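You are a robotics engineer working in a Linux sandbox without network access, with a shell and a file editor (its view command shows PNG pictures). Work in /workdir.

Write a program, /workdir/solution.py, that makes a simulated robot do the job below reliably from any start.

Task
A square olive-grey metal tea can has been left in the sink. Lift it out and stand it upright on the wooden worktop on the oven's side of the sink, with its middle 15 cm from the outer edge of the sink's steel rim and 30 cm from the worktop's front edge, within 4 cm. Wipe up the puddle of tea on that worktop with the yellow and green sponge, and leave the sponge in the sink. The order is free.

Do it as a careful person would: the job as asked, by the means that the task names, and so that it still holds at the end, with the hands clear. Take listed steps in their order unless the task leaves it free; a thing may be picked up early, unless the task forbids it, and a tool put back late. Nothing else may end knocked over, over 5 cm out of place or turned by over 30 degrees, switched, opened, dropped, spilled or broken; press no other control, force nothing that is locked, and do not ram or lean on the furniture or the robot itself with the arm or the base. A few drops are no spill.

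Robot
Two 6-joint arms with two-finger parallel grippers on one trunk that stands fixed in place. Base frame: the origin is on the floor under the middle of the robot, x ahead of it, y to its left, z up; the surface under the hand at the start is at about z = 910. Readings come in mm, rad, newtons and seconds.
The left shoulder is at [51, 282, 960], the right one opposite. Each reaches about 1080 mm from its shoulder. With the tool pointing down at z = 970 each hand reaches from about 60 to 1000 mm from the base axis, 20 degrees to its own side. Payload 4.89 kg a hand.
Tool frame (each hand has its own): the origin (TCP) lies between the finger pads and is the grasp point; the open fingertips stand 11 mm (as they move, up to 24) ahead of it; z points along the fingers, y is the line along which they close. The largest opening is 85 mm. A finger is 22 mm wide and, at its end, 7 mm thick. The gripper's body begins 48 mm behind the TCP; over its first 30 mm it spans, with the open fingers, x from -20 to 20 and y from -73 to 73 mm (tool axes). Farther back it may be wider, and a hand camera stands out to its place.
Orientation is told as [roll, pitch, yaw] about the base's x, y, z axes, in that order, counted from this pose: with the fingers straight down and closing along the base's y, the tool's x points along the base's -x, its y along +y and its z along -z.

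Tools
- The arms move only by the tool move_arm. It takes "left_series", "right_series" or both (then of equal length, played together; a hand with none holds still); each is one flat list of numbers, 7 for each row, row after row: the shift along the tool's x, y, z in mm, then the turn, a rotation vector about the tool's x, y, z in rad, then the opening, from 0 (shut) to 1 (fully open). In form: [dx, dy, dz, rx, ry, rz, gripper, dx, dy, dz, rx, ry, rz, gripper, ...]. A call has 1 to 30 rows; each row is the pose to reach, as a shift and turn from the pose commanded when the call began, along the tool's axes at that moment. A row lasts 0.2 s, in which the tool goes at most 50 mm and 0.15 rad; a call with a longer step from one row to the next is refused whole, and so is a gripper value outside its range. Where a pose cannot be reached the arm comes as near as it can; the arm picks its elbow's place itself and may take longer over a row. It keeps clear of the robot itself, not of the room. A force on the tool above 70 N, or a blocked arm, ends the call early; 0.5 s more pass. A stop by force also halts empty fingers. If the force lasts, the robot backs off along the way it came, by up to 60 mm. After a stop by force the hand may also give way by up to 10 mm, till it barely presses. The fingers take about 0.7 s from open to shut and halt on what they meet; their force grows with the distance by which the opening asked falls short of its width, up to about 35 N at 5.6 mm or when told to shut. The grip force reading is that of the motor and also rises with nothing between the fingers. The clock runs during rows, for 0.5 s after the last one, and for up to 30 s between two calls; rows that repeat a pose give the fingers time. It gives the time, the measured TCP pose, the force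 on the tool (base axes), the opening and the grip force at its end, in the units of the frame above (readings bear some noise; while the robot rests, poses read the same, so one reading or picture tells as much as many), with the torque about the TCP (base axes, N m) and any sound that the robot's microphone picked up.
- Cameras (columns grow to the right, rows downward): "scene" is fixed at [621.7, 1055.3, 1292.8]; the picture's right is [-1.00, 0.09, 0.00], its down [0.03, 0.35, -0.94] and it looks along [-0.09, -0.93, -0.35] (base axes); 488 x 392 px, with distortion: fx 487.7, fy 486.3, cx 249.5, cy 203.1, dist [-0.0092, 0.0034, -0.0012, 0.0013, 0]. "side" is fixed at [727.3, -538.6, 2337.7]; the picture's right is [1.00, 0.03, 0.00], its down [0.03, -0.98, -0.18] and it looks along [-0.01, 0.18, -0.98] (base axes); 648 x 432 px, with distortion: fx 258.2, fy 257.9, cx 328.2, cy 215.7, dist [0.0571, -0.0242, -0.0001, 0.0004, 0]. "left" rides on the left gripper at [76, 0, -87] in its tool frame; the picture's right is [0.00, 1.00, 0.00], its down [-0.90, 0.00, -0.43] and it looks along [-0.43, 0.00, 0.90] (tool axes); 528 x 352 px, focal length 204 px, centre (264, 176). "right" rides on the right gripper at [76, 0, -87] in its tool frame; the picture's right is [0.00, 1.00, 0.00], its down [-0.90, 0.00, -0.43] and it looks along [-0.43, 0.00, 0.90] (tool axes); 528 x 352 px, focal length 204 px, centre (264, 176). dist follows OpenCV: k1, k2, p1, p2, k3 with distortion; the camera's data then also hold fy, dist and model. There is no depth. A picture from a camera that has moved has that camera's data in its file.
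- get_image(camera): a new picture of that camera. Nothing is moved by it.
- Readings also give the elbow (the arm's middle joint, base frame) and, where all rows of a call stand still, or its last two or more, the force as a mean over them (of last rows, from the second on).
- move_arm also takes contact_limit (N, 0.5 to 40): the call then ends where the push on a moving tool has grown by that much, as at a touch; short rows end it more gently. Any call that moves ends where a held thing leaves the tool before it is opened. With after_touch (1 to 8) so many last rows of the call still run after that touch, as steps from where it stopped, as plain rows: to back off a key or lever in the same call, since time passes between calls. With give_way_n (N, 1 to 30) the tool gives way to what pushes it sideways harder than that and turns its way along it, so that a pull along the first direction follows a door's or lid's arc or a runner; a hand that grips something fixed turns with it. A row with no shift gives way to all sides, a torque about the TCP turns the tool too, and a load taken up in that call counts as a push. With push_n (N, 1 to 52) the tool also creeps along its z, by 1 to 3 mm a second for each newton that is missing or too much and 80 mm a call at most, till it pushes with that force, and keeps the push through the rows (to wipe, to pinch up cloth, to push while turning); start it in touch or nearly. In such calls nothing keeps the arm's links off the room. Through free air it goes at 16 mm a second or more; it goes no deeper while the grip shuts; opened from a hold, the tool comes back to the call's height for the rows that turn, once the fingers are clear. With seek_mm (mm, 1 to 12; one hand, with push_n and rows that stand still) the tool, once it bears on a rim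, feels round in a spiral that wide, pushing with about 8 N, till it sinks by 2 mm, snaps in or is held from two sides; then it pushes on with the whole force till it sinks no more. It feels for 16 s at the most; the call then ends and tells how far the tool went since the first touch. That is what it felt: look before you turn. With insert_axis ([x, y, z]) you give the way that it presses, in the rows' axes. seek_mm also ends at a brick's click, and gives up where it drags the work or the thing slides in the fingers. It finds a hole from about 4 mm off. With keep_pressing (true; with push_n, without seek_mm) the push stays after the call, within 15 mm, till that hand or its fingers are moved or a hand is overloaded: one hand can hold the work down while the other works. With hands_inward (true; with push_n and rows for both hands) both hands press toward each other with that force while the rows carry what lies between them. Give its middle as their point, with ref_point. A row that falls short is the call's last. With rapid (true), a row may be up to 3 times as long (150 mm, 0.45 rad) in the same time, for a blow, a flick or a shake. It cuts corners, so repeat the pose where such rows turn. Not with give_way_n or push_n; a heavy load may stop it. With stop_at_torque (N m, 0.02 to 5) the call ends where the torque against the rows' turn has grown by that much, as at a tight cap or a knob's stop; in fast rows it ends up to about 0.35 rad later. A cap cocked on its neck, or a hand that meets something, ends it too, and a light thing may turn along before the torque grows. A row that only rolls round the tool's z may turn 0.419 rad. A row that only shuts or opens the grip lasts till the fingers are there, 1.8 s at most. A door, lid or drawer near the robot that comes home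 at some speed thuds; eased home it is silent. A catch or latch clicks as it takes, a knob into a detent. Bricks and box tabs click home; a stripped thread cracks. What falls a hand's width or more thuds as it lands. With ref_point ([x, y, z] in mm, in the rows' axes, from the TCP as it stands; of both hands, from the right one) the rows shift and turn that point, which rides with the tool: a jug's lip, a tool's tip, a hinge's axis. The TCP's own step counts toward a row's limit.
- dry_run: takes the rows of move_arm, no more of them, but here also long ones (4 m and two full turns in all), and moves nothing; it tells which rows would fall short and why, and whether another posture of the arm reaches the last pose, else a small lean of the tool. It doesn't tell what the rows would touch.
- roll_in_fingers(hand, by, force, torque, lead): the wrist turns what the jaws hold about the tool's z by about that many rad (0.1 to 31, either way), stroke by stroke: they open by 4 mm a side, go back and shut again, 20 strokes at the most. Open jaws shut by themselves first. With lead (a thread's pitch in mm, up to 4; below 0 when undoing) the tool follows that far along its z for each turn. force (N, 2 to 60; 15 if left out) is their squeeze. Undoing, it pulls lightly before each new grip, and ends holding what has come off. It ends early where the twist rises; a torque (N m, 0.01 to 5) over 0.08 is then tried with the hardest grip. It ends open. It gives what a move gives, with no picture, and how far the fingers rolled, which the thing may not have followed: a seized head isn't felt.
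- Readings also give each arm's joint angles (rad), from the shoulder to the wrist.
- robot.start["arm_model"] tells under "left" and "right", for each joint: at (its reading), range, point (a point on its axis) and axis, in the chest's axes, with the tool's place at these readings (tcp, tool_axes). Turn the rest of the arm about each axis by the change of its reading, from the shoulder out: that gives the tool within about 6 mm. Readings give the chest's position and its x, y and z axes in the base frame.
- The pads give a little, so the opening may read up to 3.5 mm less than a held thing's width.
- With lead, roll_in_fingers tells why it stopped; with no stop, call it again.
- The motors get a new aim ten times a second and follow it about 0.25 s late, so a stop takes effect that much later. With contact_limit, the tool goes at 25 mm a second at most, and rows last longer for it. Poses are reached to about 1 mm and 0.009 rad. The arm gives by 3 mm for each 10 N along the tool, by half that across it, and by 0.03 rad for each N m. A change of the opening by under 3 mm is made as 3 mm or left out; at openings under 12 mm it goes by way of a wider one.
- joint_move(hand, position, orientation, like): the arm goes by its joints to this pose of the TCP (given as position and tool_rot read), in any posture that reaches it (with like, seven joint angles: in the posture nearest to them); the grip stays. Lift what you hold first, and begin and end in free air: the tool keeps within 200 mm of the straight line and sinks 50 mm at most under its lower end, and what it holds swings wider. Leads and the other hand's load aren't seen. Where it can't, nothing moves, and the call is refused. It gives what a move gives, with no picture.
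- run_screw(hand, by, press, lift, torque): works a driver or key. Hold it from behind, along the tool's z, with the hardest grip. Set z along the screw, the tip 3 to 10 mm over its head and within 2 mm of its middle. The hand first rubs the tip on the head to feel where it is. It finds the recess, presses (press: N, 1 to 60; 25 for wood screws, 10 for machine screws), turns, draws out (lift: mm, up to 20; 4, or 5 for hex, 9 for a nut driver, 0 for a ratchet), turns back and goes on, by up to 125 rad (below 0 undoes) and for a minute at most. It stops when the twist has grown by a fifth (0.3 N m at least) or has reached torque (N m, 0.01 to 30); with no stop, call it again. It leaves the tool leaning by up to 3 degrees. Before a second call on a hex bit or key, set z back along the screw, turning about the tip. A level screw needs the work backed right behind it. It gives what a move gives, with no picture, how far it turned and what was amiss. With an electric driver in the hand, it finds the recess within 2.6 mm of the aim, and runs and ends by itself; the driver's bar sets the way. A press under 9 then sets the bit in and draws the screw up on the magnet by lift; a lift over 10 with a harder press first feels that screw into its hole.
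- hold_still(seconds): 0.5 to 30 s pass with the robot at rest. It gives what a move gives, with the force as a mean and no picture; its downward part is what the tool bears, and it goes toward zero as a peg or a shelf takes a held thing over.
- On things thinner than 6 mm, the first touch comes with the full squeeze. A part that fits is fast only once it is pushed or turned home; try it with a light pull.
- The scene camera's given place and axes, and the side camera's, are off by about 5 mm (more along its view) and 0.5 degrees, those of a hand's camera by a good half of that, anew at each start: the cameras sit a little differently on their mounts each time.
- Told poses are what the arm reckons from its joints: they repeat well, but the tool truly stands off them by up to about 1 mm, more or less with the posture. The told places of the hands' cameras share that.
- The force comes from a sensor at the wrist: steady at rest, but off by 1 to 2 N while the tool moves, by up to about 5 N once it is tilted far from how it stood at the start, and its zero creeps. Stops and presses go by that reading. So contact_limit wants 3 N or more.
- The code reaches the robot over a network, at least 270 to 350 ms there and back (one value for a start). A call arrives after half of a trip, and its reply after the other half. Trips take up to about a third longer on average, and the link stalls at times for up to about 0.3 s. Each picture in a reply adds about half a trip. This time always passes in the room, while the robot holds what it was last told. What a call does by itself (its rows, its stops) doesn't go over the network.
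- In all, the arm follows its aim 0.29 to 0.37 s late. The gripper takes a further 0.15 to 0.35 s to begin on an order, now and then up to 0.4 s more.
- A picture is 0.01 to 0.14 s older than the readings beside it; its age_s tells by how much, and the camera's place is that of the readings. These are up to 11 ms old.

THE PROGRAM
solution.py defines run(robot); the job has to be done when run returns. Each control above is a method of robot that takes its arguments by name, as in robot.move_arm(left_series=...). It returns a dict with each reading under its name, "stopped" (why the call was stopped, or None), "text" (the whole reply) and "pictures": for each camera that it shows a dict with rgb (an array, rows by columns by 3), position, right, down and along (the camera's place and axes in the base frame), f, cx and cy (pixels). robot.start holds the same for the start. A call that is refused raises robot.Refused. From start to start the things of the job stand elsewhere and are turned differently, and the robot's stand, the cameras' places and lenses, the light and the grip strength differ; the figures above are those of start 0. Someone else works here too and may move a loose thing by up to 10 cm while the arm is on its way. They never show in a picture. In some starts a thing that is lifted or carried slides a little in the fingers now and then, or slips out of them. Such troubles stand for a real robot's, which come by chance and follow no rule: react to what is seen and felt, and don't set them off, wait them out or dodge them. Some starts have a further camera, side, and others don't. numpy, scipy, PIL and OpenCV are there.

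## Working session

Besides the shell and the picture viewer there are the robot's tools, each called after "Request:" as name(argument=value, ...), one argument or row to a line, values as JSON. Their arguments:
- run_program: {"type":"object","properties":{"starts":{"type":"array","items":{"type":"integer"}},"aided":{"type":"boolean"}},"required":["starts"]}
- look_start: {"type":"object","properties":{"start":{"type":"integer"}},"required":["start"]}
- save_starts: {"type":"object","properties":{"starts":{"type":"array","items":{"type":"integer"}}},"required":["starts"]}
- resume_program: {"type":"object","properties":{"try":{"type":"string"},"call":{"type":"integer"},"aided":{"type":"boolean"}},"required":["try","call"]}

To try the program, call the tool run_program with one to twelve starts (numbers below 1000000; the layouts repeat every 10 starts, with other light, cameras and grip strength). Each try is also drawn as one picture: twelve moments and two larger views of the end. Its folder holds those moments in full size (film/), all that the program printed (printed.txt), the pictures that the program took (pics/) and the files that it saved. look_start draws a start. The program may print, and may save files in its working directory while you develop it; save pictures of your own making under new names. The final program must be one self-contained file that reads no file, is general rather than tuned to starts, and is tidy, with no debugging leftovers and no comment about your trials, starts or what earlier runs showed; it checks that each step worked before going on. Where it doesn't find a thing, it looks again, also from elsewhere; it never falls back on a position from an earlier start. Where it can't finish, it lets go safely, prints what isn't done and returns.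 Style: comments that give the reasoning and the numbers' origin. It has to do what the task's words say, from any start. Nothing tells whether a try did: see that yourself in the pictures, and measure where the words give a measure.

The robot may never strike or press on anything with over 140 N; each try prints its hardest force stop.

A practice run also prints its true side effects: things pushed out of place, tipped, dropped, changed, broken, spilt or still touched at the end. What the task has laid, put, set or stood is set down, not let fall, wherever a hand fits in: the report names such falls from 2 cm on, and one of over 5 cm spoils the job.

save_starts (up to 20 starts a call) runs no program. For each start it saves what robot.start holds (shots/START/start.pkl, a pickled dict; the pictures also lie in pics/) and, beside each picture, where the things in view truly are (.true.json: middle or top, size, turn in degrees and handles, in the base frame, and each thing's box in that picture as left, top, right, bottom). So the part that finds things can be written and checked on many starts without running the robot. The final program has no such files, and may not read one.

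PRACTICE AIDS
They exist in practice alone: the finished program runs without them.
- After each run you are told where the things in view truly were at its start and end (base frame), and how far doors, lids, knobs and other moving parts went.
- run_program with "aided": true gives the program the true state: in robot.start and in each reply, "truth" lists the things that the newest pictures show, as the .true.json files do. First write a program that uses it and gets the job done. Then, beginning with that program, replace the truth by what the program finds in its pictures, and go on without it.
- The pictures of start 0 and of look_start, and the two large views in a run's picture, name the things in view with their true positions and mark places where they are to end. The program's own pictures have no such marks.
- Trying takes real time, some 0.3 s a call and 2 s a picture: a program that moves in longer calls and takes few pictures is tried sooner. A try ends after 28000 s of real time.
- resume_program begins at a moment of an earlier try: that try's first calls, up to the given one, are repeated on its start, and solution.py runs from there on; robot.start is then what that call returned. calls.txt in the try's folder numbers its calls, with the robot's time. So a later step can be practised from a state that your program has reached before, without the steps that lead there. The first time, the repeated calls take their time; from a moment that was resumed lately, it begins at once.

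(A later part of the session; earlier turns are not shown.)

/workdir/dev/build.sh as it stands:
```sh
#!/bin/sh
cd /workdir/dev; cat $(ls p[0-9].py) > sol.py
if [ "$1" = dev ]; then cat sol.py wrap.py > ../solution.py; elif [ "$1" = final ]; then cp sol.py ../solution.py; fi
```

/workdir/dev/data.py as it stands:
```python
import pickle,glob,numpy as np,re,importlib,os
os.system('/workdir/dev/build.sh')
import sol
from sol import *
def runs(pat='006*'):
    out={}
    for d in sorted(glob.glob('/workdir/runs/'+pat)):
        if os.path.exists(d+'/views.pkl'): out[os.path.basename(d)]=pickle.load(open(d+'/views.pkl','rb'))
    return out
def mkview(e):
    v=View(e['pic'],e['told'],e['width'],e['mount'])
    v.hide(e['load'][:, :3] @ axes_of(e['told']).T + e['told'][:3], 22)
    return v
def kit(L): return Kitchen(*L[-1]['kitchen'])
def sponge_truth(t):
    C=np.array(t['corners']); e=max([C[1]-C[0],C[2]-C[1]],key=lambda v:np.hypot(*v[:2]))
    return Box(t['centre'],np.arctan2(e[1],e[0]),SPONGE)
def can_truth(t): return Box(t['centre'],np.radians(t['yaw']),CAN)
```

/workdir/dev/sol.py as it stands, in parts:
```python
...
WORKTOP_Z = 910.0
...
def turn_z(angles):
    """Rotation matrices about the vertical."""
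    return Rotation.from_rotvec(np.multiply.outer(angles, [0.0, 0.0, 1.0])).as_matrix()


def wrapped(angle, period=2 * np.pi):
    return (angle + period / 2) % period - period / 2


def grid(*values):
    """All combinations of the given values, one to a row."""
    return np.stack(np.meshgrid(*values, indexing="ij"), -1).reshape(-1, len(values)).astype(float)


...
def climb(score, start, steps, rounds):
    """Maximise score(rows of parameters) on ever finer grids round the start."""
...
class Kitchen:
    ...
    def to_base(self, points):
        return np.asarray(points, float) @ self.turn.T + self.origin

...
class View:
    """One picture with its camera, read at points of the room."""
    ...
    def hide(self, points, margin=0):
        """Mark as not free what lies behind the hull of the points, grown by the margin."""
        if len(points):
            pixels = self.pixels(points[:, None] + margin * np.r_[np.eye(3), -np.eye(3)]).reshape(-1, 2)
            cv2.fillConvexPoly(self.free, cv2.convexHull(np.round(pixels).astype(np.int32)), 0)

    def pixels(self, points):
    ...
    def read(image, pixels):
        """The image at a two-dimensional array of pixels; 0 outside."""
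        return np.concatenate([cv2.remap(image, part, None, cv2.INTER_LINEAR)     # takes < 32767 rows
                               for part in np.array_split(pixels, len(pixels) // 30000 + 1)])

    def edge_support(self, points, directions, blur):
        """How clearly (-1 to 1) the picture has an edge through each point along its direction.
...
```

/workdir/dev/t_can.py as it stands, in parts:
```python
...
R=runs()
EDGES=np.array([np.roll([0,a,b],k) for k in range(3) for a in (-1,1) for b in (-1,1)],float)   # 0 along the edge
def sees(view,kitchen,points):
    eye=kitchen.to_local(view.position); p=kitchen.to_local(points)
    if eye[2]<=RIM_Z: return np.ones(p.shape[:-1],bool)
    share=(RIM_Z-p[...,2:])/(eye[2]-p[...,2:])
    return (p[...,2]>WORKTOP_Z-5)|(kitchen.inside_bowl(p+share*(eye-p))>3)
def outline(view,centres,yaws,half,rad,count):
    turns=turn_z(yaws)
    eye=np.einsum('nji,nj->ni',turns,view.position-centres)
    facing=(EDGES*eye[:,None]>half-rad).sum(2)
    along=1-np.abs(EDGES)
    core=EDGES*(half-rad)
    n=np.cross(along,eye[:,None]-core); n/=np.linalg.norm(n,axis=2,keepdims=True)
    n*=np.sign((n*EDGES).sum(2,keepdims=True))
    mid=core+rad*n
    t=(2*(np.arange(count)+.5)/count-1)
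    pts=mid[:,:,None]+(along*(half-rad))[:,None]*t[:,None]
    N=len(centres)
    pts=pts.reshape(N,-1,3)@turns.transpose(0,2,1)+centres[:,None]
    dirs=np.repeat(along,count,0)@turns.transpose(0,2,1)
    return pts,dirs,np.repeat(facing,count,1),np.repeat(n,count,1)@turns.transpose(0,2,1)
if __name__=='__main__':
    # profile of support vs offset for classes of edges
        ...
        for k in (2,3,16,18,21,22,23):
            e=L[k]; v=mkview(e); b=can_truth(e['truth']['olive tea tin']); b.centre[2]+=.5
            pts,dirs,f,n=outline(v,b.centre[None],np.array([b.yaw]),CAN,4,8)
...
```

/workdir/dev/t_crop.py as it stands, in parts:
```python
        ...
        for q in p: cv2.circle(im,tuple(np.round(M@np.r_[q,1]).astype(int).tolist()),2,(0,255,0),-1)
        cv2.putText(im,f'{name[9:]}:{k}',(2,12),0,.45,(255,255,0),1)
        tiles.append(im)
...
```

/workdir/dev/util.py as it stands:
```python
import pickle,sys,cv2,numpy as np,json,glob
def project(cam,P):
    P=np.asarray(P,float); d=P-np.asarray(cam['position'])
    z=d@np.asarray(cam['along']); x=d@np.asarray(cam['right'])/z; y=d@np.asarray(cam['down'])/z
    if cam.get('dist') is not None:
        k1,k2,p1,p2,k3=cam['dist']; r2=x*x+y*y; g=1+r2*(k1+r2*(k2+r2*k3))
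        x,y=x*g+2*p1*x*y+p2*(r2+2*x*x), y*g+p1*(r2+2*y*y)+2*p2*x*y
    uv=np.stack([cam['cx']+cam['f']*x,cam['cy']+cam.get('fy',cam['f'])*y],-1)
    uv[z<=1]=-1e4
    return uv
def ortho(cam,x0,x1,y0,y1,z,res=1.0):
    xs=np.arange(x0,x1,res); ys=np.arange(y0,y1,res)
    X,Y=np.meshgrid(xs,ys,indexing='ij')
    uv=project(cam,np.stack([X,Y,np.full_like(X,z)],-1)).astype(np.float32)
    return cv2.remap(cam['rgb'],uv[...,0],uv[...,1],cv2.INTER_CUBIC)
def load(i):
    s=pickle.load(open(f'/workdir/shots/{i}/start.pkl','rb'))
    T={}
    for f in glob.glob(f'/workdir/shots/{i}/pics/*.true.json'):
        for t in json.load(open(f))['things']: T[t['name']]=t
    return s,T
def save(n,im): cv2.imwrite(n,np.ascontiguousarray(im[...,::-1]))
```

```bash
cd /workdir/dev; cat > t_can3.py <<'EOF'
from t_can import *
np.set_printoptions(linewidth=200,precision=2,suppress=True)
import sys
def can_score(views,K,places,base,blur,count=4):
    centres=np.c_[places[:,:2],np.full(len(places),base+47.5)]; turns=turn_z(places[:,2])
    along=1-np.abs(EDGES); lid=EDGES[:,2]>0
    rad=6.
    half=np.where(lid[:,None],[38.5,38.5,47.5],[36.3,36.3,47.5])-rad
    core=EDGES*half
    t=(2*(np.arange(count)+.5)/count-1)
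    total=np.zeros((3,len(places))); weight=np.zeros((3,len(places)))
    for view in views:
        eye=np.einsum('nji,nj->ni',turns,view.position-centres)
        facing=(EDGES*eye[:,None]>half+rad).sum(2)
        n=np.cross(along,eye[:,None]-core); n/=np.linalg.norm(n,axis=2,keepdims=True)
        n*=np.sign((n*EDGES).sum(2,keepdims=True))
        mid=np.where((facing==2)[...,None],EDGES*[39,39,41],core+rad*n)
        pts=(mid[:,:,None]+(along*half)[:,None]*t[:,None]).reshape(len(places),-1,3)@turns.transpose(0,2,1)+centres[:,None]
        dirs=np.repeat(along,count,0)@turns.transpose(0,2,1)
        s,free=view.edge_support(pts,dirs,blur)
        ok=free&sees(view,K,pts)
        # edges seen end-on say little
        ray=eye[:,None]-core; ray/=np.linalg.norm(ray,axis=2,keepdims=True)
        length=np.sqrt(1-(ray*along).sum(2)**2)
        w=np.where(lid,1,0.6*(facing==1)*length)
        w=np.repeat(w,count,1)*ok
        total[0]+=(s*w).sum(1)/count; weight[0]+=w.sum(1)/count
        # body darker than what is beside it
        N=np.repeat(n,count,1)@turns.transpose(0,2,1)
        a,b=(view.read(view.log,view.pixels(pts+way*N)).mean(2) for way in (-5,5))
        w2=w*~np.repeat(lid,count)
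        total[1]+=(np.clip(b-a,-.5,.5)*w2).sum(1)/count; weight[1]+=w2.sum(1)/count
    return total,weight
def f(views,K,places,base,blur,count=4):
    t,w=can_score(views,K,places,base,blur,count)
    return (t[0]+float(sys.argv[1])*t[1])/(w[0]+1.5)
if __name__=='__main__':
  for name,L in R.items():
    K=kit(L); line=name[4:]
    for ks in ((2,3),(15,16),(17,),(18,)):
        vs=[mkview(L[k]) for k in ks]; b=can_truth(L[ks[-1]]['truth']['olive tea tin'])
        places=grid(np.arange(-136,137,8),np.arange(-184,185,8),np.radians(np.arange(0,90,10))); places[:,:2]+=K.origin[:2]
        t0=time.time(); s=f(vs,K,places,740,1.5,3)
        res=[]
        for _ in range(6):
            p=places[np.argmax(s)]; s[np.hypot(*(places[:,:2]-p[:2]).T)<20]=-9
            res.append(climb(lambda P:f(vs,K,P,740,0.5,8),p,(3,3,.05),4))
        err=[np.hypot(*(r[0][:2]-b.centre[:2])) for r in res]
        good=[r for r,e in zip(res,err) if e<8]; bad=max(r[1] for r,e in zip(res,err) if e>=8)
        if good:
            p,q=max(good,key=lambda r:r[1]); d=turn_z(L[ks[-1]]['told'][5]).T@np.r_[p[:2]-b.centre[:2],0]
            line+=f' | {q:.2f} v {bad:.2f} e{d[0]:+.1f},{d[1]:+.1f},{np.degrees(wrapped(p[2]-b.yaw,np.pi/2)):+.1f}'
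        else: line+=f' | MISS {bad:.2f}'
    print(line,f'{time.time()-t0:.1f}s')
EOF
python t_can3.py 0; python t_can3.py 1
```

```text
start1 | 0.56 v 0.28 e-1.1,+1.0,-1.0 | 0.56 v 0.30 e-2.0,+0.4,+0.1 | 0.49 v 0.25 e-1.5,+1.3,-0.3 | 0.47 v 0.24 e-1.7,+0.9,-2.1 0.5s
start10 | 0.59 v 0.26 e-0.9,-0.2,-0.6 | 0.59 v 0.26 e+0.3,-0.1,+0.5 | 0.55 v 0.30 e-0.6,+1.0,+0.2 | 0.45 v 0.26 e+0.2,+0.5,-0.6 0.6s
start11 | 0.56 v 0.26 e-2.8,-0.5,-0.3 | 0.53 v 0.30 e-1.7,+1.9,-0.6 | 0.51 v 0.23 e-0.5,+0.9,+0.1 | 0.49 v 0.25 e-0.7,+1.3,+0.8 0.7s
start16 | 0.56 v 0.32 e+1.1,+0.9,+2.3 | 0.57 v 0.33 e-0.7,-0.3,-0.6 | 0.47 v 0.27 e-1.4,-0.8,+0.1 | 0.44 v 0.25 e+0.8,-0.3,+1.9 0.7s
start19 | 0.49 v 0.27 e+1.6,-0.1,+1.4 | 0.55 v 0.37 e+2.4,-0.9,+1.4 | 0.37 v 0.28 e+0.7,+1.1,+0.5 | 0.39 v 0.24 e+2.5,+1.9,-0.2 0.5s
start2 | 0.56 v 0.28 e+1.7,+0.0,-2.1 | 0.51 v 0.28 e+3.4,+1.2,-0.4 | 0.44 v 0.26 e-1.5,+2.8,-1.4 | 0.47 v 0.26 e-1.8,+2.6,-1.4 0.8s
start4 | 0.56 v 0.33 e-3.2,+0.5,+0.8 | 0.51 v 0.29 e-2.5,-0.2,+1.1 | 0.44 v 0.19 e-2.2,+1.2,+0.8 | 0.44 v 0.21 e-2.2,-0.5,+0.1 0.7s
start5 | 0.52 v 0.30 e-1.0,+0.5,+0.7 | 0.49 v 0.28 e-0.8,-1.7,-1.1 | 0.42 v 0.26 e-0.6,+0.2,-2.6 | 0.46 v 0.23 e-0.6,-1.0,-1.2 0.7s
start6 | 0.55 v 0.31 e+1.5,+2.9,+0.9 | 0.58 v 0.35 e-1.4,+1.6,+1.6 | 0.46 v 0.19 e-3.3,+0.3,-0.2 | 0.43 v 0.21 e-3.9,+0.8,+0.1 0.6s
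start7 | 0.49 v 0.27 e+1.5,-0.2,-3.5 | 0.49 v 0.33 e+3.1,+0.7,-1.0 | 0.35 v 0.23 e+1.4,-0.3,+1.3 | 0.42 v 0.25 e+0.8,-0.8,+0.6 0.7s
start8 | 0.59 v 0.26 e+2.0,+0.4,+0.4 | 0.50 v 0.36 e+3.1,-1.2,-0.3 | 0.59 v 0.28 e+1.4,+0.5,+0.8 | 0.57 v 0.28 e+1.4,+0.5,+0.1 0.7s
start9 | 0.48 v 0.25 e+0.0,+1.4,+1.4 | 0.53 v 0.31 e+1.0,-1.7,+1.8 | 0.44 v 0.23 e+2.2,-0.3,-0.4 | 0.42 v 0.22 e+2.3,+0.8,-1.1 0.5s
start1 | 0.65 v 0.32 e-1.5,+1.0,-0.6 | 0.59 v 0.41 e-2.0,+0.4,+0.1 | 0.54 v 0.30 e-1.9,+1.4,+0.4 | 0.52 v 0.32 e-1.7,+0.9,-2.1 0.6s
start10 | 0.70 v 0.31 e-0.9,-0.2,-0.2 | 0.64 v 0.34 e+0.2,+0.2,+0.5 | 0.55 v 0.30 e-0.6,+1.0,+0.2 | 0.53 v 0.29 e+0.2,+0.5,-0.6 0.8s
start11 | 0.65 v 0.34 e-2.8,-0.5,-0.3 | 0.55 v 0.41 e-2.8,+0.8,+1.5 | 0.56 v 0.28 e-0.5,+0.9,+0.1 | 0.54 v 0.30 e-0.5,+1.2,+1.1 0.5s
start16 | 0.68 v 0.36 e+1.1,+0.9,+1.9 | 0.66 v 0.44 e-0.6,-1.1,-1.3 | 0.54 v 0.35 e-1.4,-0.8,+0.1 | 0.49 v 0.27 e-1.9,-0.2,+0.5 0.7s
start19 | 0.62 v 0.23 e-1.4,-1.6,-0.7 | 0.65 v 0.44 e+1.3,-2.0,-0.7 | 0.39 v 0.28 e+1.0,+1.3,+0.5 | 0.44 v 0.28 e+1.9,+2.0,-0.2 0.5s
start2 | 0.60 v 0.31 e+1.6,+0.0,-2.1 | 0.56 v 0.39 e+2.6,-1.9,-0.4 | 0.51 v 0.40 e-1.5,+2.8,-1.4 | 0.54 v 0.43 e-2.1,+2.8,-1.1 0.7s
start4 | 0.64 v 0.30 e-3.0,+0.1,+0.4 | 0.50 v 0.34 e-1.9,-0.1,+2.2 | 0.49 v 0.22 e-2.2,+1.2,+0.8 | 0.49 v 0.24 e-2.2,-0.5,+0.1 0.5s
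start5 | 0.58 v 0.37 e-1.4,+2.7,-1.1 | 0.57 v 0.37 e-2.2,-0.3,+1.8 | 0.53 v 0.34 e-0.7,-1.0,-0.1 | 0.51 v 0.28 e-0.6,-1.0,-1.2 0.6s
start6 | 0.66 v 0.35 e+1.1,+2.9,+1.2 | 0.68 v 0.47 e-1.4,+1.6,+1.9 | 0.52 v 0.28 e-3.3,+0.3,-0.2 | 0.50 v 0.29 e-3.9,+0.8,-0.2 0.5s
start7 | 0.54 v 0.26 e+1.1,-0.2,-3.9 | 0.49 v 0.44 e-1.5,-0.4,-0.6 | 0.46 v 0.27 e+1.4,-0.3,+1.3 | 0.46 v 0.27 e+0.8,-0.8,+0.6 0.7s
start8 | 0.64 v 0.26 e+1.6,+1.1,+0.8 | 0.57 v 0.37 e+3.2,-1.6,-0.3 | 0.59 v 0.28 e+1.4,+0.5,+0.8 | 0.57 v 0.27 e+1.4,+0.5,+0.1 0.6s
start9 | 0.61 v 0.29 e-0.4,+1.0,+2.5 | 0.63 v 0.42 e+0.7,-1.9,+2.1 | 0.48 v 0.26 e+2.2,-0.3,-0.4 | 0.47 v 0.25 e+2.3,+0.8,-1.1 0.5s
```

```bash
cd /workdir/dev; python - <<'EOF'
s=open('t_can3.py').read()
a=s.index("        a,b=(view.read"); b=s.index("    return total,weight")
s=s[:a]+"""        dist=np.linalg.norm(view.position-centres,axis=1)[:,None,None]
        s2,_=view.edge_support(pts+N*dist/204*float(sys.argv[2])*(1+blur),dirs,blur)
        total[1]-=(np.maximum(s2,0)*w*np.repeat(facing==1,count,1)).sum(1)/count
"""+s[b:]
s=s.replace("climb(lambda P:f(vs,K,P,740,0.5,8)","climb(lambda P:f(vs,K,P,740,0,8)")
open('t_can4.py','w').write(s)
EOF
python t_can4.py 0.5 3 & python t_can4.py 1 4 > o.txt; wait; cat o.txt
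```

```text
start1 | 0.53 v 0.24 e-1.1,+1.0,-0.6 | 0.54 v 0.26 e-1.5,+0.3,-0.3 | 0.47 v 0.22 e-1.9,+1.4,+0.4 | 0.47 v 0.21 e-1.7,+0.9,-2.1 0.5s
start10 | 0.57 v 0.23 e-0.9,-0.2,-0.2 | 0.57 v 0.26 e+0.5,-0.4,-0.6 | 0.55 v 0.28 e-0.2,+0.9,+0.1 | 0.40 v 0.20 e+0.2,+0.5,-0.6 0.5s
start11 | 0.53 v 0.23 e-2.8,-0.5,-0.3 | 0.50 v 0.25 e-2.2,+1.2,+1.1 | 0.50 v 0.20 e-0.5,+0.9,+0.1 | 0.48 v 0.24 e-0.5,+1.2,+1.1 0.6s
start16 | 0.53 v 0.28 e+1.1,+0.5,+1.6 | 0.54 v 0.30 e-0.6,-1.1,-1.3 | 0.44 v 0.25 e-1.1,-1.0,-0.6 | 0.38 v 0.26 e+1.0,-0.6,+1.6 0.6s
start19 | 0.44 v 0.22 e+1.6,-0.1,+0.7 | 0.53 v 0.29 e+2.4,-0.9,+1.4 | 0.35 v 0.23 e+0.4,+0.8,+0.1 | 0.37 v 0.23 e+2.2,+1.7,+0.8 0.6s
start2 | 0.54 v 0.23 e+1.7,+0.0,-2.1 | 0.50 v 0.25 e+3.3,+0.7,-0.4 | 0.41 v 0.24 e-1.8,+2.6,-0.4 | 0.45 v 0.22 e-1.8,+2.6,-1.4 0.6s
start4 | 0.53 v 0.23 e-3.2,+0.5,+0.8 | 0.50 v 0.26 e-1.9,-0.2,+1.9 | 0.42 v 0.16 e-2.2,+1.2,+0.8 | 0.43 v 0.20 e-1.8,-0.6,-0.3 0.6s
start5 | 0.49 v 0.27 e-1.0,+0.1,+1.4 | 0.46 v 0.23 e-0.5,-2.0,-1.1 | 0.39 v 0.22 e-1.0,+0.3,-2.6 | 0.43 v 0.22 e-0.6,-1.0,-0.1 0.7s
start6 | 0.52 v 0.27 e+0.4,+1.7,+3.0 | 0.55 v 0.32 e-1.4,+1.6,+1.9 | 0.42 v 0.18 e-3.1,+0.6,+0.1 | 0.40 v 0.19 e-3.3,+0.8,-0.6 0.6s
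start7 | 0.44 v 0.23 e+2.3,-1.0,-1.3 | 0.44 v 0.29 e+1.3,+2.2,-1.7 | 0.32 v 0.19 e+1.4,-0.3,+1.3 | 0.37 v 0.19 e+0.9,-0.5,+0.6 0.7s
start8 | 0.55 v 0.22 e+2.0,+0.7,+0.4 | 0.46 v 0.34 e+2.9,-0.9,-0.3 | 0.58 v 0.28 e+1.4,+0.5,+0.8 | 0.55 v 0.23 e+1.0,+0.6,+0.8 0.7s
start9 | 0.43 v 0.21 e+0.0,+1.0,+1.1 | 0.50 v 0.26 e+0.7,-1.9,+2.1 | 0.39 v 0.18 e+2.2,-0.3,-0.4 | 0.37 v 0.17 e+2.0,+0.5,-1.4 0.5s
start1 | 0.49 v 0.16 e-1.1,+1.0,-0.6 | 0.51 v 0.24 e-1.8,+0.1,-0.3 | 0.43 v 0.19 e-1.7,+0.9,-1.0 | 0.45 v 0.20 e-1.7,+0.9,-2.1 0.6s
start10 | 0.55 v 0.18 e-0.9,-0.2,-0.2 | 0.53 v 0.21 e+0.3,-0.1,+0.5 | 0.53 v 0.28 e-0.2,+1.0,+0.1 | 0.37 v 0.19 e+0.2,+0.5,-0.6 0.6s
start11 | 0.50 v 0.17 e-2.8,-0.5,+0.1 | 0.48 v 0.23 e-2.5,+1.0,+1.1 | 0.47 v 0.21 e-0.5,+0.9,+0.1 | 0.44 v 0.21 e-0.7,+1.3,+0.8 0.6s
start16 | 0.49 v 0.21 e+1.1,+0.9,+1.9 | 0.50 v 0.28 e-0.6,-1.1,-1.7 | 0.42 v 0.25 e+0.5,-1.1,-0.6 | 0.36 v 0.24 e-2.1,+0.1,+0.5 0.6s
start19 | 0.38 v 0.17 e+2.8,+0.6,-0.4 | 0.49 v 0.27 e+2.3,-1.4,+1.4 | 0.33 v 0.18 e-1.4,+0.7,-0.2 | 0.35 v 0.19 e+2.5,+1.9,+0.5 0.5s
start2 | 0.50 v 0.20 e+1.7,+0.0,-2.1 | 0.48 v 0.23 e+3.4,+1.2,+0.0 | 0.36 v 0.24 e-1.8,+2.6,+0.0 | 0.43 v 0.24 e-1.8,+2.6,-1.4 0.6s
start4 | 0.50 v 0.18 e-3.2,+0.5,+0.8 | 0.47 v 0.24 e-1.9,-0.2,+1.9 | 0.41 v 0.15 e-2.2,+1.2,+0.4 | 0.41 v 0.17 e-2.2,-0.5,+0.1 0.5s
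start5 | 0.45 v 0.15 e-0.6,-0.6,-0.3 | 0.41 v 0.16 e-0.2,-2.2,-1.4 | 0.39 v 0.21 e-0.7,-1.4,+0.3 | 0.41 v 0.18 e-0.6,-1.0,+0.6 0.6s
start6 | 0.49 v 0.19 e+0.4,+1.7,+3.0 | 0.52 v 0.31 e-1.9,+0.9,-0.2 | 0.39 v 0.21 e-3.4,-0.2,-0.6 | 0.37 v 0.17 e-3.1,+0.0,-1.7 0.5s
start7 | 0.38 v 0.21 e+2.3,-1.0,-1.0 | 0.39 v 0.27 e+1.3,+2.2,-1.7 | 0.28 v 0.17 e+1.4,-0.3,+1.3 | 0.37 v 0.17 e+0.5,-0.8,+0.2 0.5s
start8 | 0.52 v 0.18 e+2.0,+0.7,+1.9 | 0.43 v 0.31 e+2.9,-0.9,-0.3 | 0.54 v 0.29 e+1.4,+0.5,+0.8 | 0.52 v 0.24 e+1.4,+0.5,+0.8 0.6s
start9 | 0.37 v 0.18 e-0.4,+1.4,+1.4 | 0.45 v 0.23 e+1.5,-1.9,+1.1 | 0.37 v 0.15 e+2.2,-0.3,-0.7 | 0.35 v 0.16 e+2.2,+0.2,+0.4 0.5s
```

```bash
cd /workdir/dev; cat > t_sp.py <<'EOF'
from data import *
from util import load
np.set_printoptions(linewidth=200,precision=2,suppress=True)
R=runs()
def green(v): 
    l=cv2.GaussianBlur(v.log,(0,0),1); return l[...,1]-np.maximum(l[...,0],l[...,2])
def stat(v,b,K):
    P=(grid(np.linspace(-38,38,9),np.linspace(-23,23,7),[16])@turn_z(b.yaw).T+b.centre)[None]
    px=v.pixels(P); free=v.read(v.free,px)[0]>.99
    if free.mean()<.8: return None
    g=green(v); s=v.read(g,px)[0][free]
    m=v.free.copy(); v.hide(grid((-45,45),(-30,30),(-16,16))@turn_z(b.yaw).T+b.centre,8)
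    return (*np.percentile(s,[5,50]),np.percentile(g[v.free>0],99.9))
for name,L in R.items():
    K=kit(L); out=[]
    for k in (0,4,5,9,14,24,25):
        e=L[k]; s=stat(mkview(e),sponge_truth(e['truth']['sponge']),K)
        out.append('      --      ' if s is None else '%.2f %.2f %.2f'%s)
    print(name[4:].ljust(8),' | '.join(out))
out=[]
for i in range(60):
    s,T=load(i); tool=np.r_[s['right_position'],s['right_tool_rot']]
    if 'sponge' in T:
        r=stat(View(s['pictures']['right'],tool),sponge_truth(T['sponge']),None)
        if r: out.append(r)
print(np.array(out).T)
EOF
python t_sp.py
```

```text
start1   0.18 0.24 -0.10 | 0.09 0.13 -0.02 | 0.19 0.24 -0.09 | 0.15 0.25 -0.18 | 0.23 0.27 0.00 | 0.18 0.25 0.00 | 0.15 0.23 0.00
start10  0.20 0.28 -0.08 | 0.17 0.25 -0.04 | 0.21 0.28 -0.13 | -0.08 0.00 -0.27 | -0.10 -0.04 -0.17 | -0.10 -0.04 -0.14 | -0.07 -0.02 -0.12
start11  0.14 0.18 -0.03 | 0.10 0.13 -0.00 | 0.19 0.26 -0.05 | 0.19 0.27 -0.12 | 0.24 0.29 0.01 | 0.16 0.25 0.00 | 0.18 0.23 0.00
start16        --       |       --       |       --       | 0.21 0.28 -0.12 | 0.25 0.31 0.00 | 0.15 0.25 0.00 | 0.19 0.26 0.01
start19  0.11 0.16 -0.08 | 0.10 0.16 -0.06 | 0.18 0.24 -0.14 | 0.13 0.21 -0.00 | 0.16 0.23 0.00 | 0.04 0.16 -0.06 | 0.10 0.15 -0.06
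start2   0.07 0.19 -0.05 |       --       | 0.13 0.23 -0.10 | 0.18 0.25 -0.18 | 0.21 0.26 0.00 | 0.18 0.26 0.00 | 0.18 0.24 0.00
start4   0.21 0.28 -0.06 | 0.17 0.20 -0.04 | 0.24 0.31 -0.10 | 0.12 0.20 -0.11 | 0.13 0.21 0.00 | 0.19 0.26 0.00 | 0.14 0.21 0.01
start5   0.05 0.16 -0.06 | 0.09 0.17 -0.04 | 0.15 0.21 -0.12 | 0.10 0.18 -0.24 | 0.12 0.19 0.01 | 0.24 0.31 0.00 | 0.24 0.30 0.01
start6         --       |       --       |       --       | 0.17 0.25 -0.15 | 0.12 0.22 0.00 | 0.02 0.18 0.00 | 0.12 0.19 -0.03
start7   0.09 0.14 -0.11 | 0.03 0.08 -0.04 | 0.12 0.19 -0.03 | 0.11 0.21 -0.10 | 0.20 0.27 0.00 | 0.14 0.25 0.00 | 0.17 0.24 0.00
start8   0.07 0.09 0.00 | 0.12 0.17 -0.05 | 0.14 0.20 -0.16 | 0.08 0.15 -0.21 | 0.10 0.16 0.00 | 0.21 0.27 0.00 | 0.17 0.22 0.00
start9   0.25 0.31 -0.01 | 0.23 0.27 0.01 | 0.30 0.36 -0.08 | 0.25 0.33 -0.00 | 0.29 0.35 0.04 | 0.13 0.23 -0.02 | 0.16 0.22 -0.01
[[ 0.25  0.2   0.13  0.19  0.19 -0.06 -0.07  0.08 -0.    0.21  0.15  0.01  0.17  0.03 -0.06  0.06 -0.06  0.12  0.21  0.05  0.13  0.17  0.09  0.05  0.15 -0.33  0.23  0.18  0.    0.21  0.24 -0.01
   0.13  0.12  0.24  0.01  0.02 -0.13 -0.1   0.25 -0.07 -0.01 -0.17  0.13  0.24  0.03 -0.25  0.23 -0.03 -0.27 -0.21  0.08]
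 [ 0.32  0.25  0.19  0.23  0.28  0.15  0.12  0.14  0.09  0.28  0.18  0.09  0.21  0.25  0.13  0.22  0.05  0.16  0.28  0.14  0.21  0.25  0.13  0.11  0.21  0.02  0.3   0.23  0.2   0.27  0.3   0.16
   0.19  0.17  0.3   0.24  0.14  0.18  0.2   0.33  0.14  0.15  0.16  0.23  0.31  0.25  0.23  0.29  0.2   0.31  0.09  0.22]
 [-0.04 -0.1  -0.05 -0.04 -0.02 -0.06 -0.07 -0.11  0.   -0.08 -0.03 -0.08 -0.08 -0.02 -0.   -0.   -0.01 -0.08 -0.08 -0.06 -0.02 -0.06 -0.02 -0.07 -0.09  0.   -0.09 -0.03 -0.01 -0.08 -0.03 -0.04
  -0.07 -0.08 -0.05 -0.04 -0.1  -0.11 -0.09 -0.03 -0.01 -0.07 -0.1  -0.05 -0.04 -0.03 -0.07 -0.06 -0.04 -0.06 -0.   -0.04]]
```

```bash
cd /workdir/dev; cat > t_tea.py <<'EOF'
from data import *
import sys
R=runs(sys.argv[3] if len(sys.argv)>3 else '006*')
idx=[int(a) for a in sys.argv[1].split(',')]
tiles=[]
for name,L in R.items():
    K=kit(L)
    for k in idx:
        e=L[k]; v=mkview(e)
        xs=np.arange(-300,-40,1.25); ys=np.arange(-715,-455,1.25)
        P=K.to_base(grid(xs,ys,[910])).reshape(len(xs),-1,3); px=v.pixels(P)
        rgb=v.read(v.rgb,px); free=v.read(v.free,px)>.99
        if sys.argv[2]=='rgb': im=rgb.astype(np.uint8)
        else:
            l=v.read(v.log,px); f=cv2.GaussianBlur(l[...,2]-l[...,1],(0,0),1.5); f-=np.median(f[free]) if free.any() else 0
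            im=np.repeat(np.clip(128+f*500,0,255)[...,None],3,2).astype(np.uint8)
        im[~free]//=3
        im=np.ascontiguousarray(im); cv2.putText(im,f'{name[9:]}:{k}',(2,12),0,.45,(255,255,0),1)
        tiles.append(im)
cols=8
while len(tiles)%cols: tiles.append(0*tiles[0])
cv2.imwrite('c.png',np.vstack([np.hstack(tiles[k:k+cols]) for k in range(0,len(tiles),cols)])[...,::-1])
EOF
python t_tea.py 4,5,6,7 rgb; cp c.png c2.png; python t_tea.py 4,5,6,7 f
```

```text
(no output)
```

View /workdir/dev/c2.png

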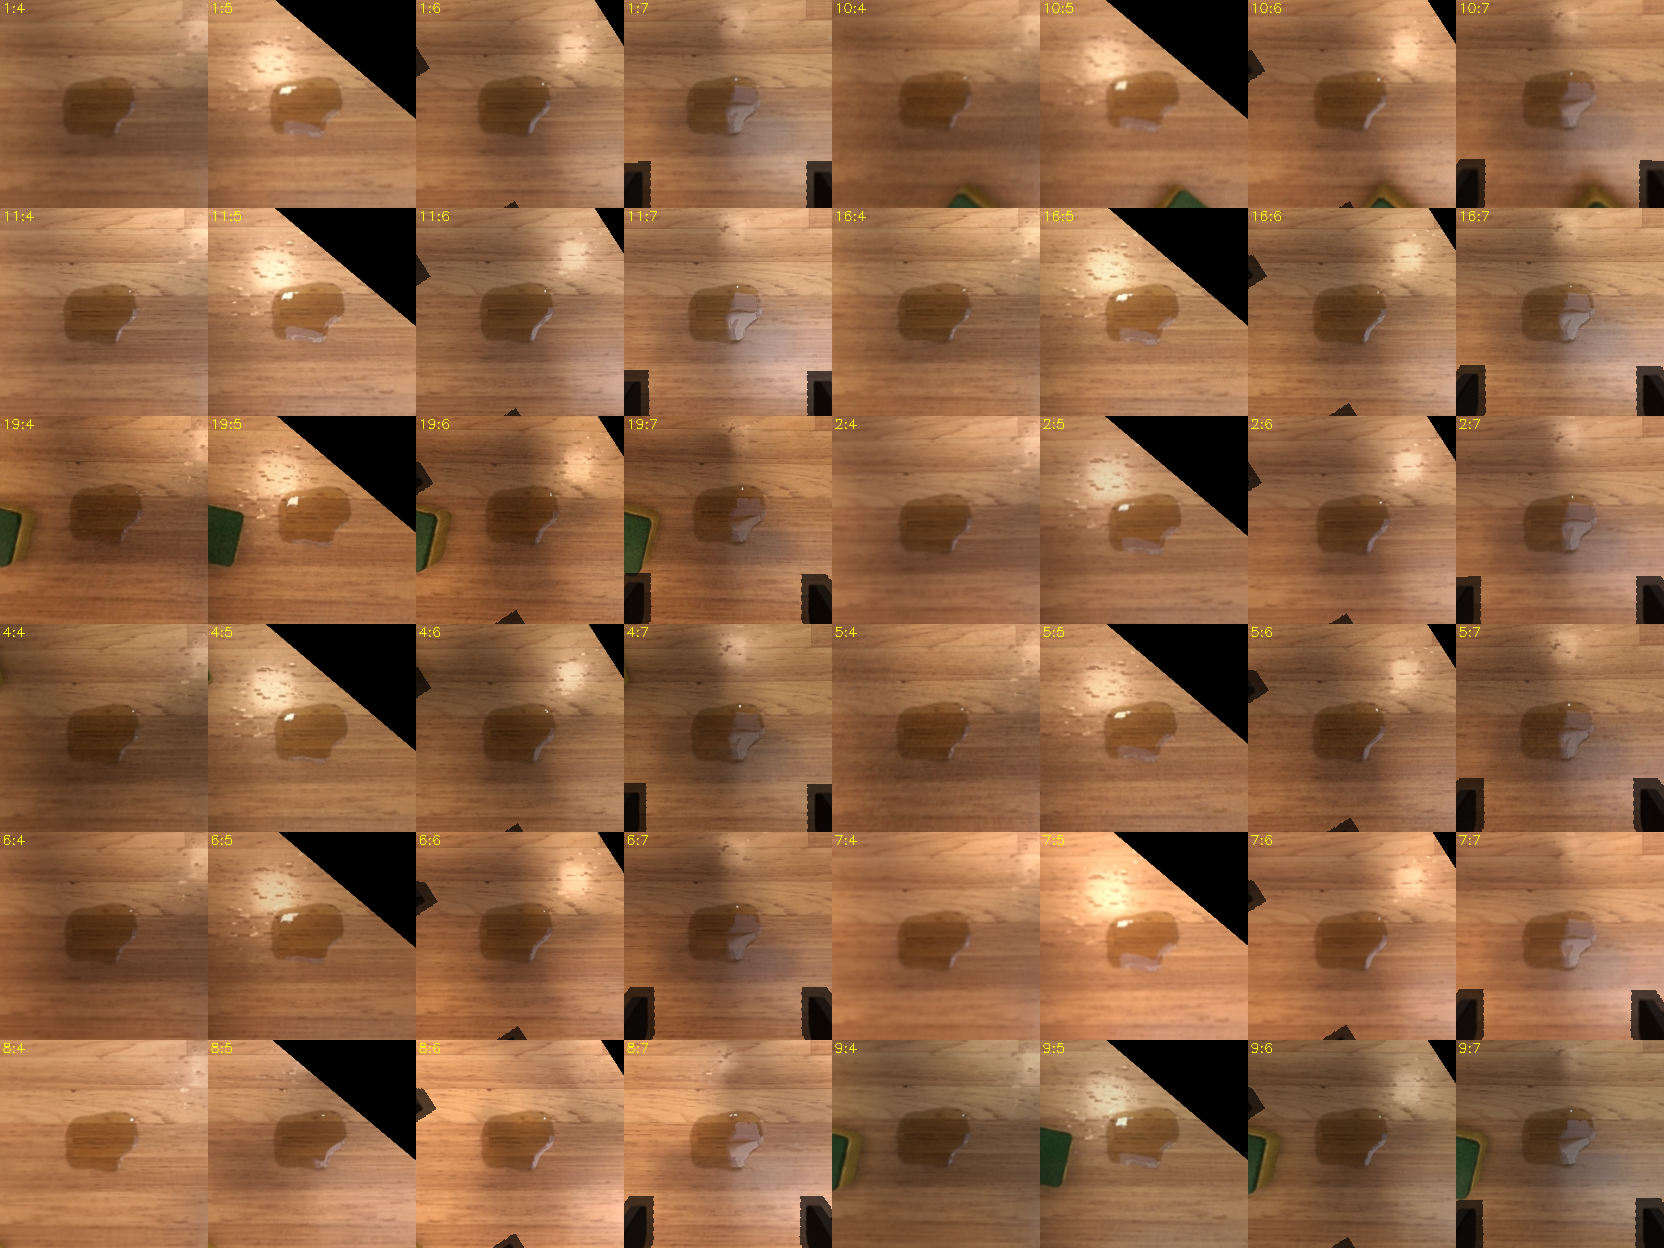

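View /workdir/dev/c.png

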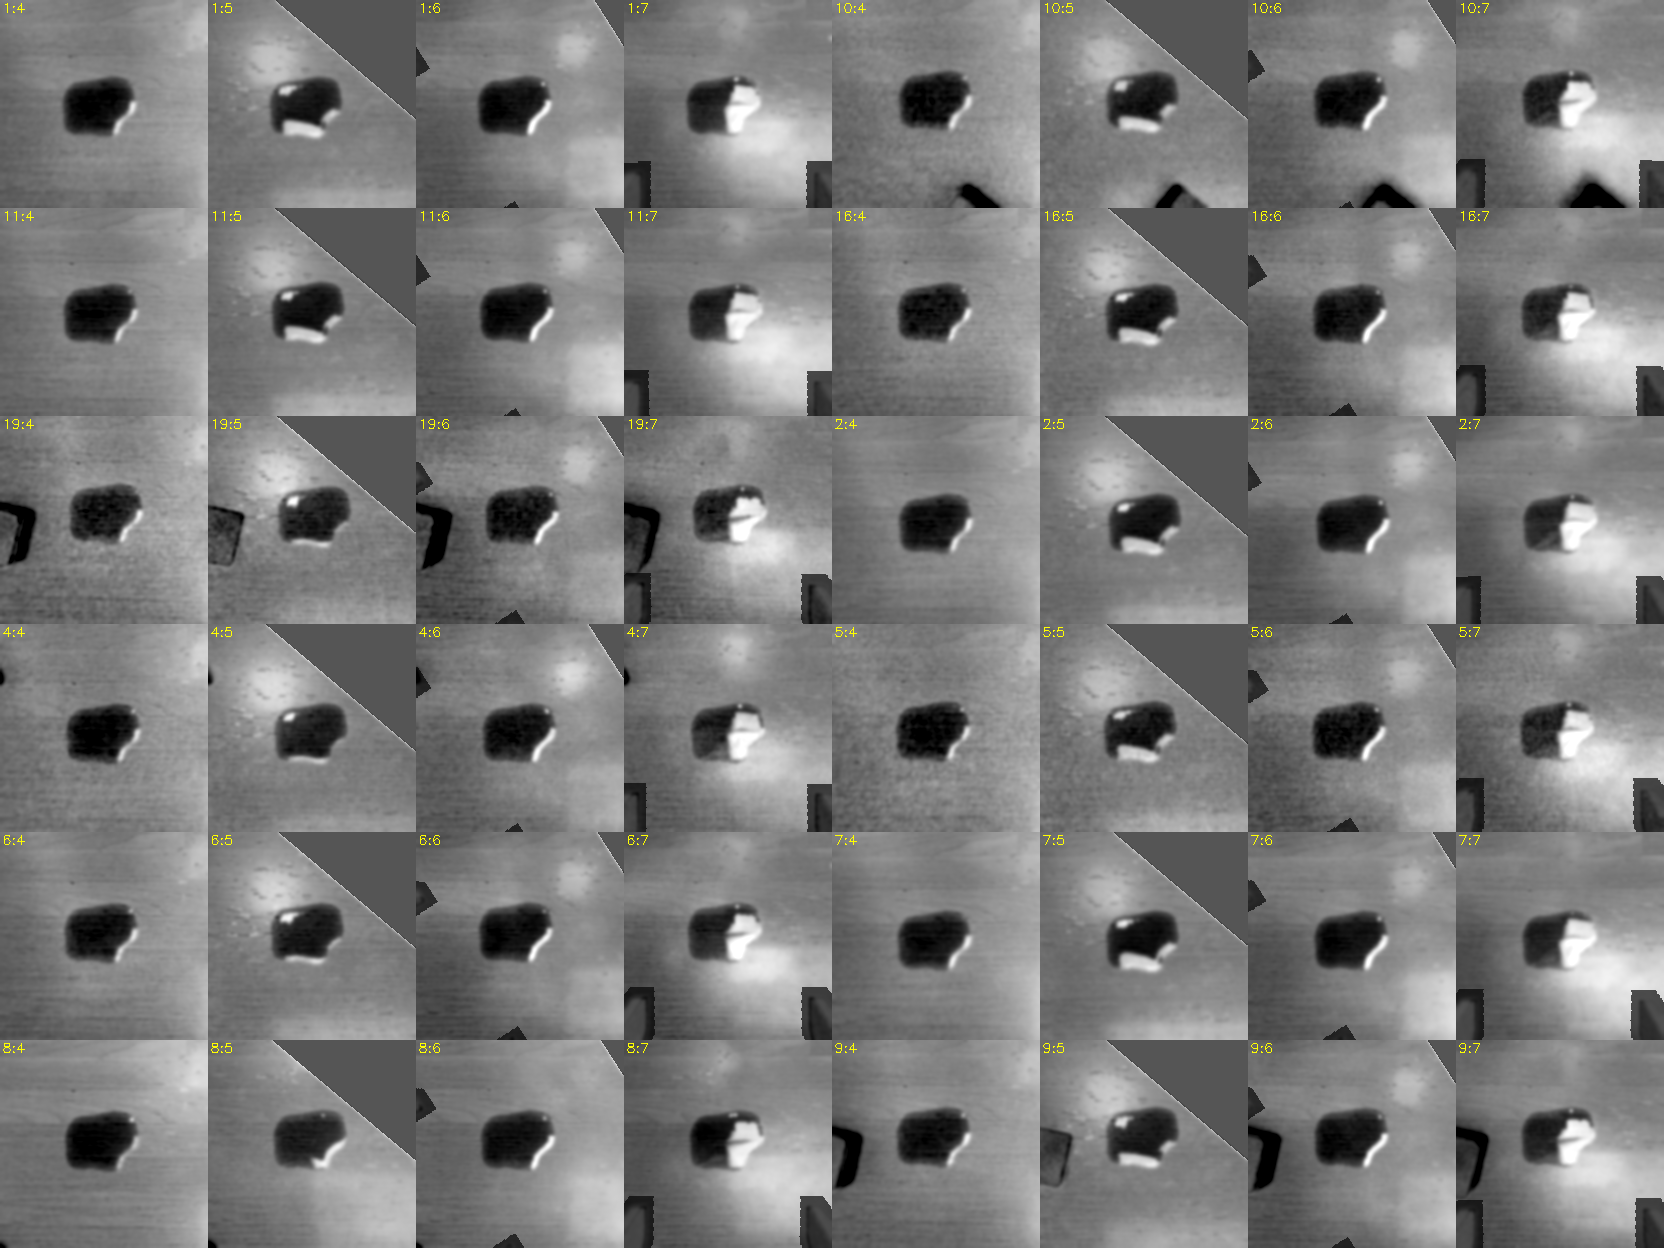

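```bash
cd /workdir/dev; python t_tea.py 11,12,22,23 f
```

```text
(no output)
```

View /workdir/dev/c.png

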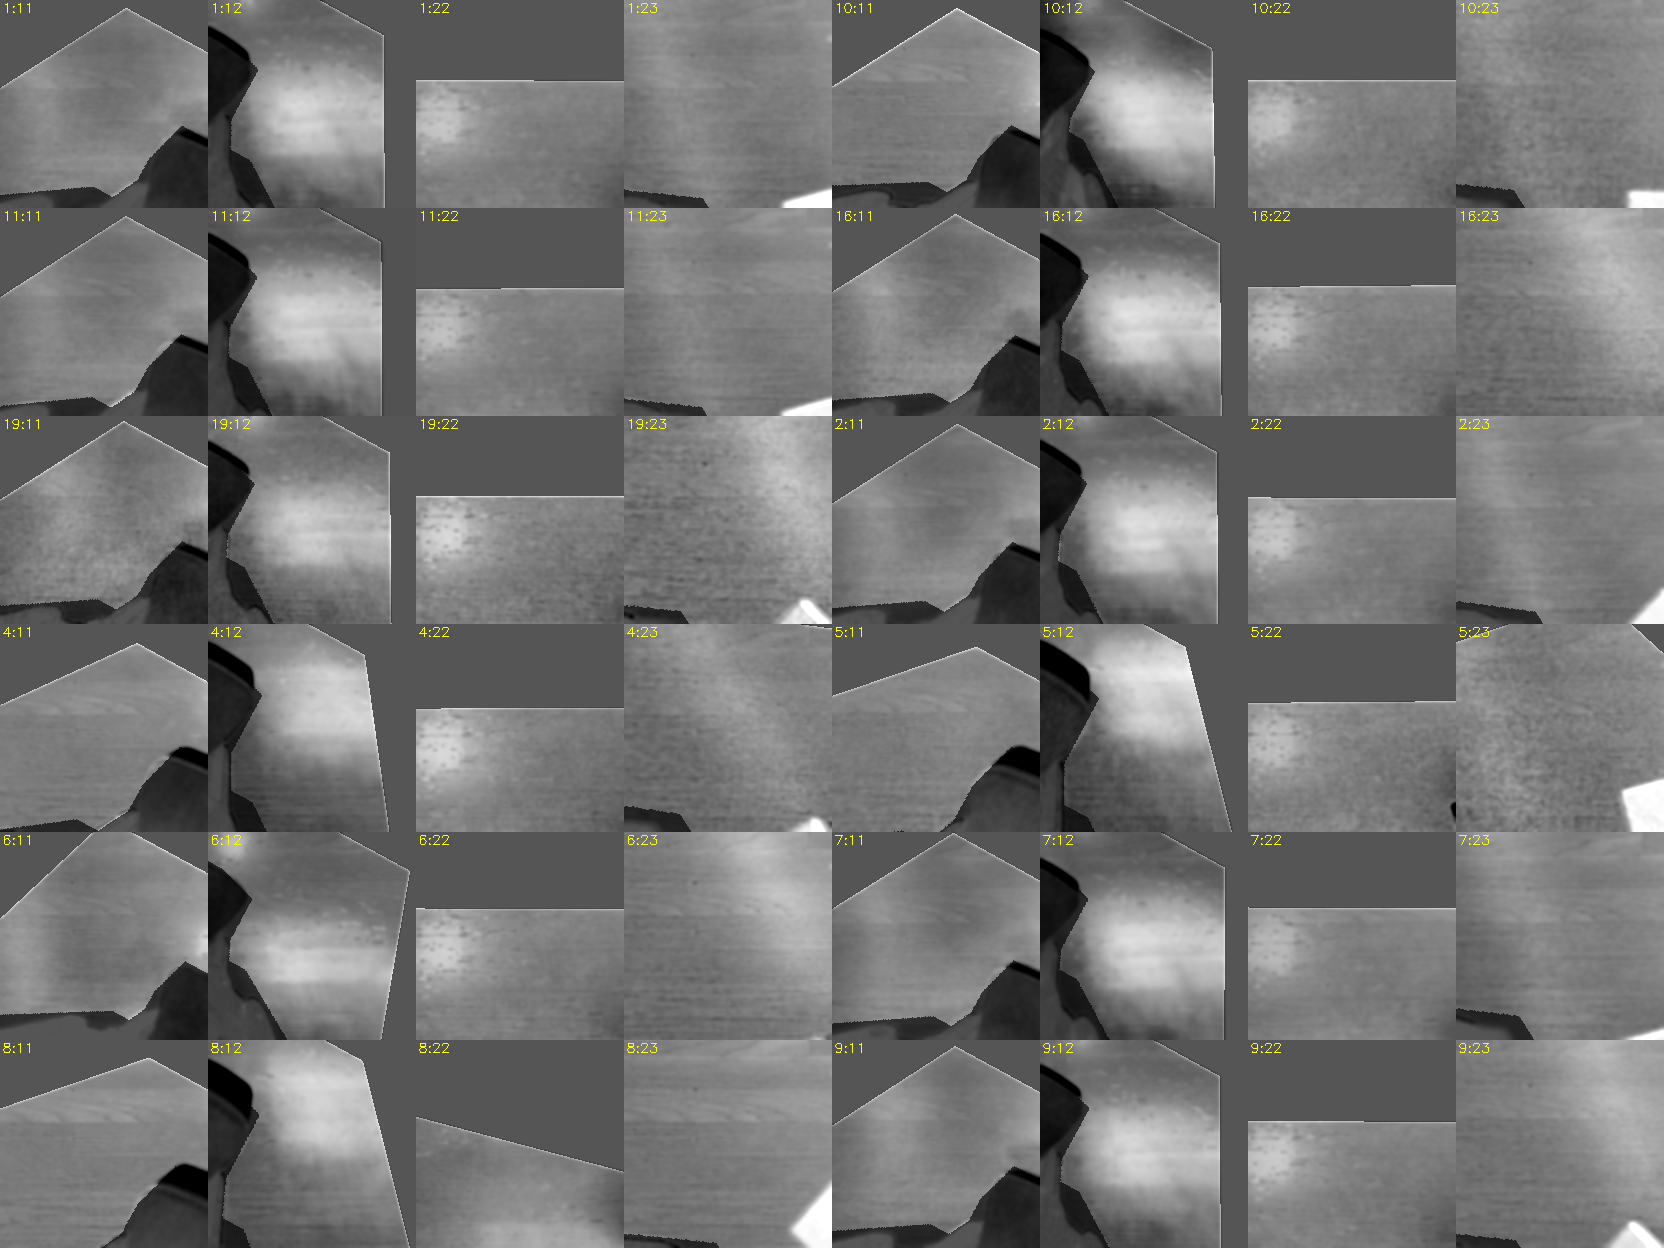

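```bash
cd /workdir/dev; cat > t_front.py <<'EOF'
from data import *
np.set_printoptions(linewidth=250,precision=2,suppress=True)
R=runs()
xs=np.arange(-380,-250,5)
print(xs)
for name,L in list(R.items()):
    kitchen=kit(L)
    for ks in ((0,1,2,3,4,5),):
        views=[mkview(L[k]) for k in ks]
        lines = kitchen.to_base(grid(xs, np.arange(-700, 200, 10), [WORKTOP_Z])).reshape(len(xs), -1, 3)
        total, count = 0, 0
        for view in views:
            sides = [view.pixels(lines + way * kitchen.turn[:, 0]) for way in (-4, 4)]
            free = np.minimum(*[view.read(view.free, side) for side in sides]) > 0.99
            step = np.linalg.norm(view.read(view.log, sides[0]) - view.read(view.log, sides[1]), axis=2)
            total, count = total + (step * free).sum(1), count + free.sum(1)
        print(name[9:].ljust(3),np.round(100*total/np.maximum(count,20)).astype(int),kitchen.origin[:2].round(1),round(kitchen.yaw,3))
t=[]
for n in ('006_start5','006_start10','006_start7'):
    L=R[n]; K=kit(L)
    for k in (0,4):
        v=mkview(L[k]); X=np.arange(-420,-200,1.5); Y=np.arange(-1000,300,1.5)
        im=v.read(v.rgb,v.pixels(K.to_base(grid(X,Y,[910])).reshape(len(X),-1,3))).astype(np.uint8); im[np.argmin(abs(X+313)),::6]=(0,255,0); t.append(im)
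cv2.imwrite('c.png',np.hstack([np.vstack(t[::2]),np.vstack(t[1::2])])[...,::-1])
EOF
python t_front.py
```

```text
[-380 -375 -370 -365 -360 -355 -350 -345 -340 -335 -330 -325 -320 -315 -310 -305 -300 -295 -290 -285 -280 -275 -270 -265 -260 -255]
1   [ 0  0  0  0  0  0  1  0  1  5 45 39 51 84 63 24  7  7  9 10 11 12  9  9  9  9] [693.5 353. ] -0.008
10  [ 0  0  0  0  0  0  0  0  1  1  1  2 87 84  7  8  6  8  9  9 13  7  8  8  9 10] [644.5 350.5] 0.002
11  [ 8  8 14 10 16 34 40 28 31 28 26 26 50 57 85 14  7  7  9  9 11 14  7 10  9  9] [687.  351.5] 0.002
16  [ 15  10   9  10  18  20  13  33  22  37  27  13  30  62 106   8   8   7   8  10   9  14   7   9   8  10] [740.  350.5] -0.002
19  [25 23 28 27 25 25 35 40 44 40 23 27 46 66 26  8  8  9 10 14 14 12  9  9 10 11] [742.5 298. ] 0.008
2   [ 0  0  0  0  0  0  0 21 16 20 36 18 48 56 79 41  7  6  8  9 10 12  8  9  8  9] [691.5 346.5] -0.012
4   [ 0  0  0  0  0  0  0  8 19 25 35 22 49 44 74 85 12 10  7 10 10 11 15  9 11  9] [687. 397.] -0.005
5   [10 13 12 13 24 23 48 36 30 14 10 22 51 56 69 60  8  7  8 11 10 13  9 10  9  9] [691.  400.5] -0.008
6   [10 11 21 24 21 20 27 31 31 47 29 26 46 85 14  8  7  9  9 12 14  8 10 10  9 10] [745.  352.5] 0.0
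7   [ 0  0  0  0  0  0  5  9 11 18 45 29 56 48 94 76  6  7  7  9  9 13 10  7  8  7] [640. 297.] -0.01
8   [ 7 10 18 14  9 26 34 41 32 44 50 38 53 96 14  7  7  8  9 12 13  7  9 10  8 11] [ 744.5 -300.5] 0.002
9   [23 29 37 35 26 28 21 30 41 30 32 43 52 52 10  8  7  8  9 11 12  9  8  8 11  8] [742. 301.] 0.01
```

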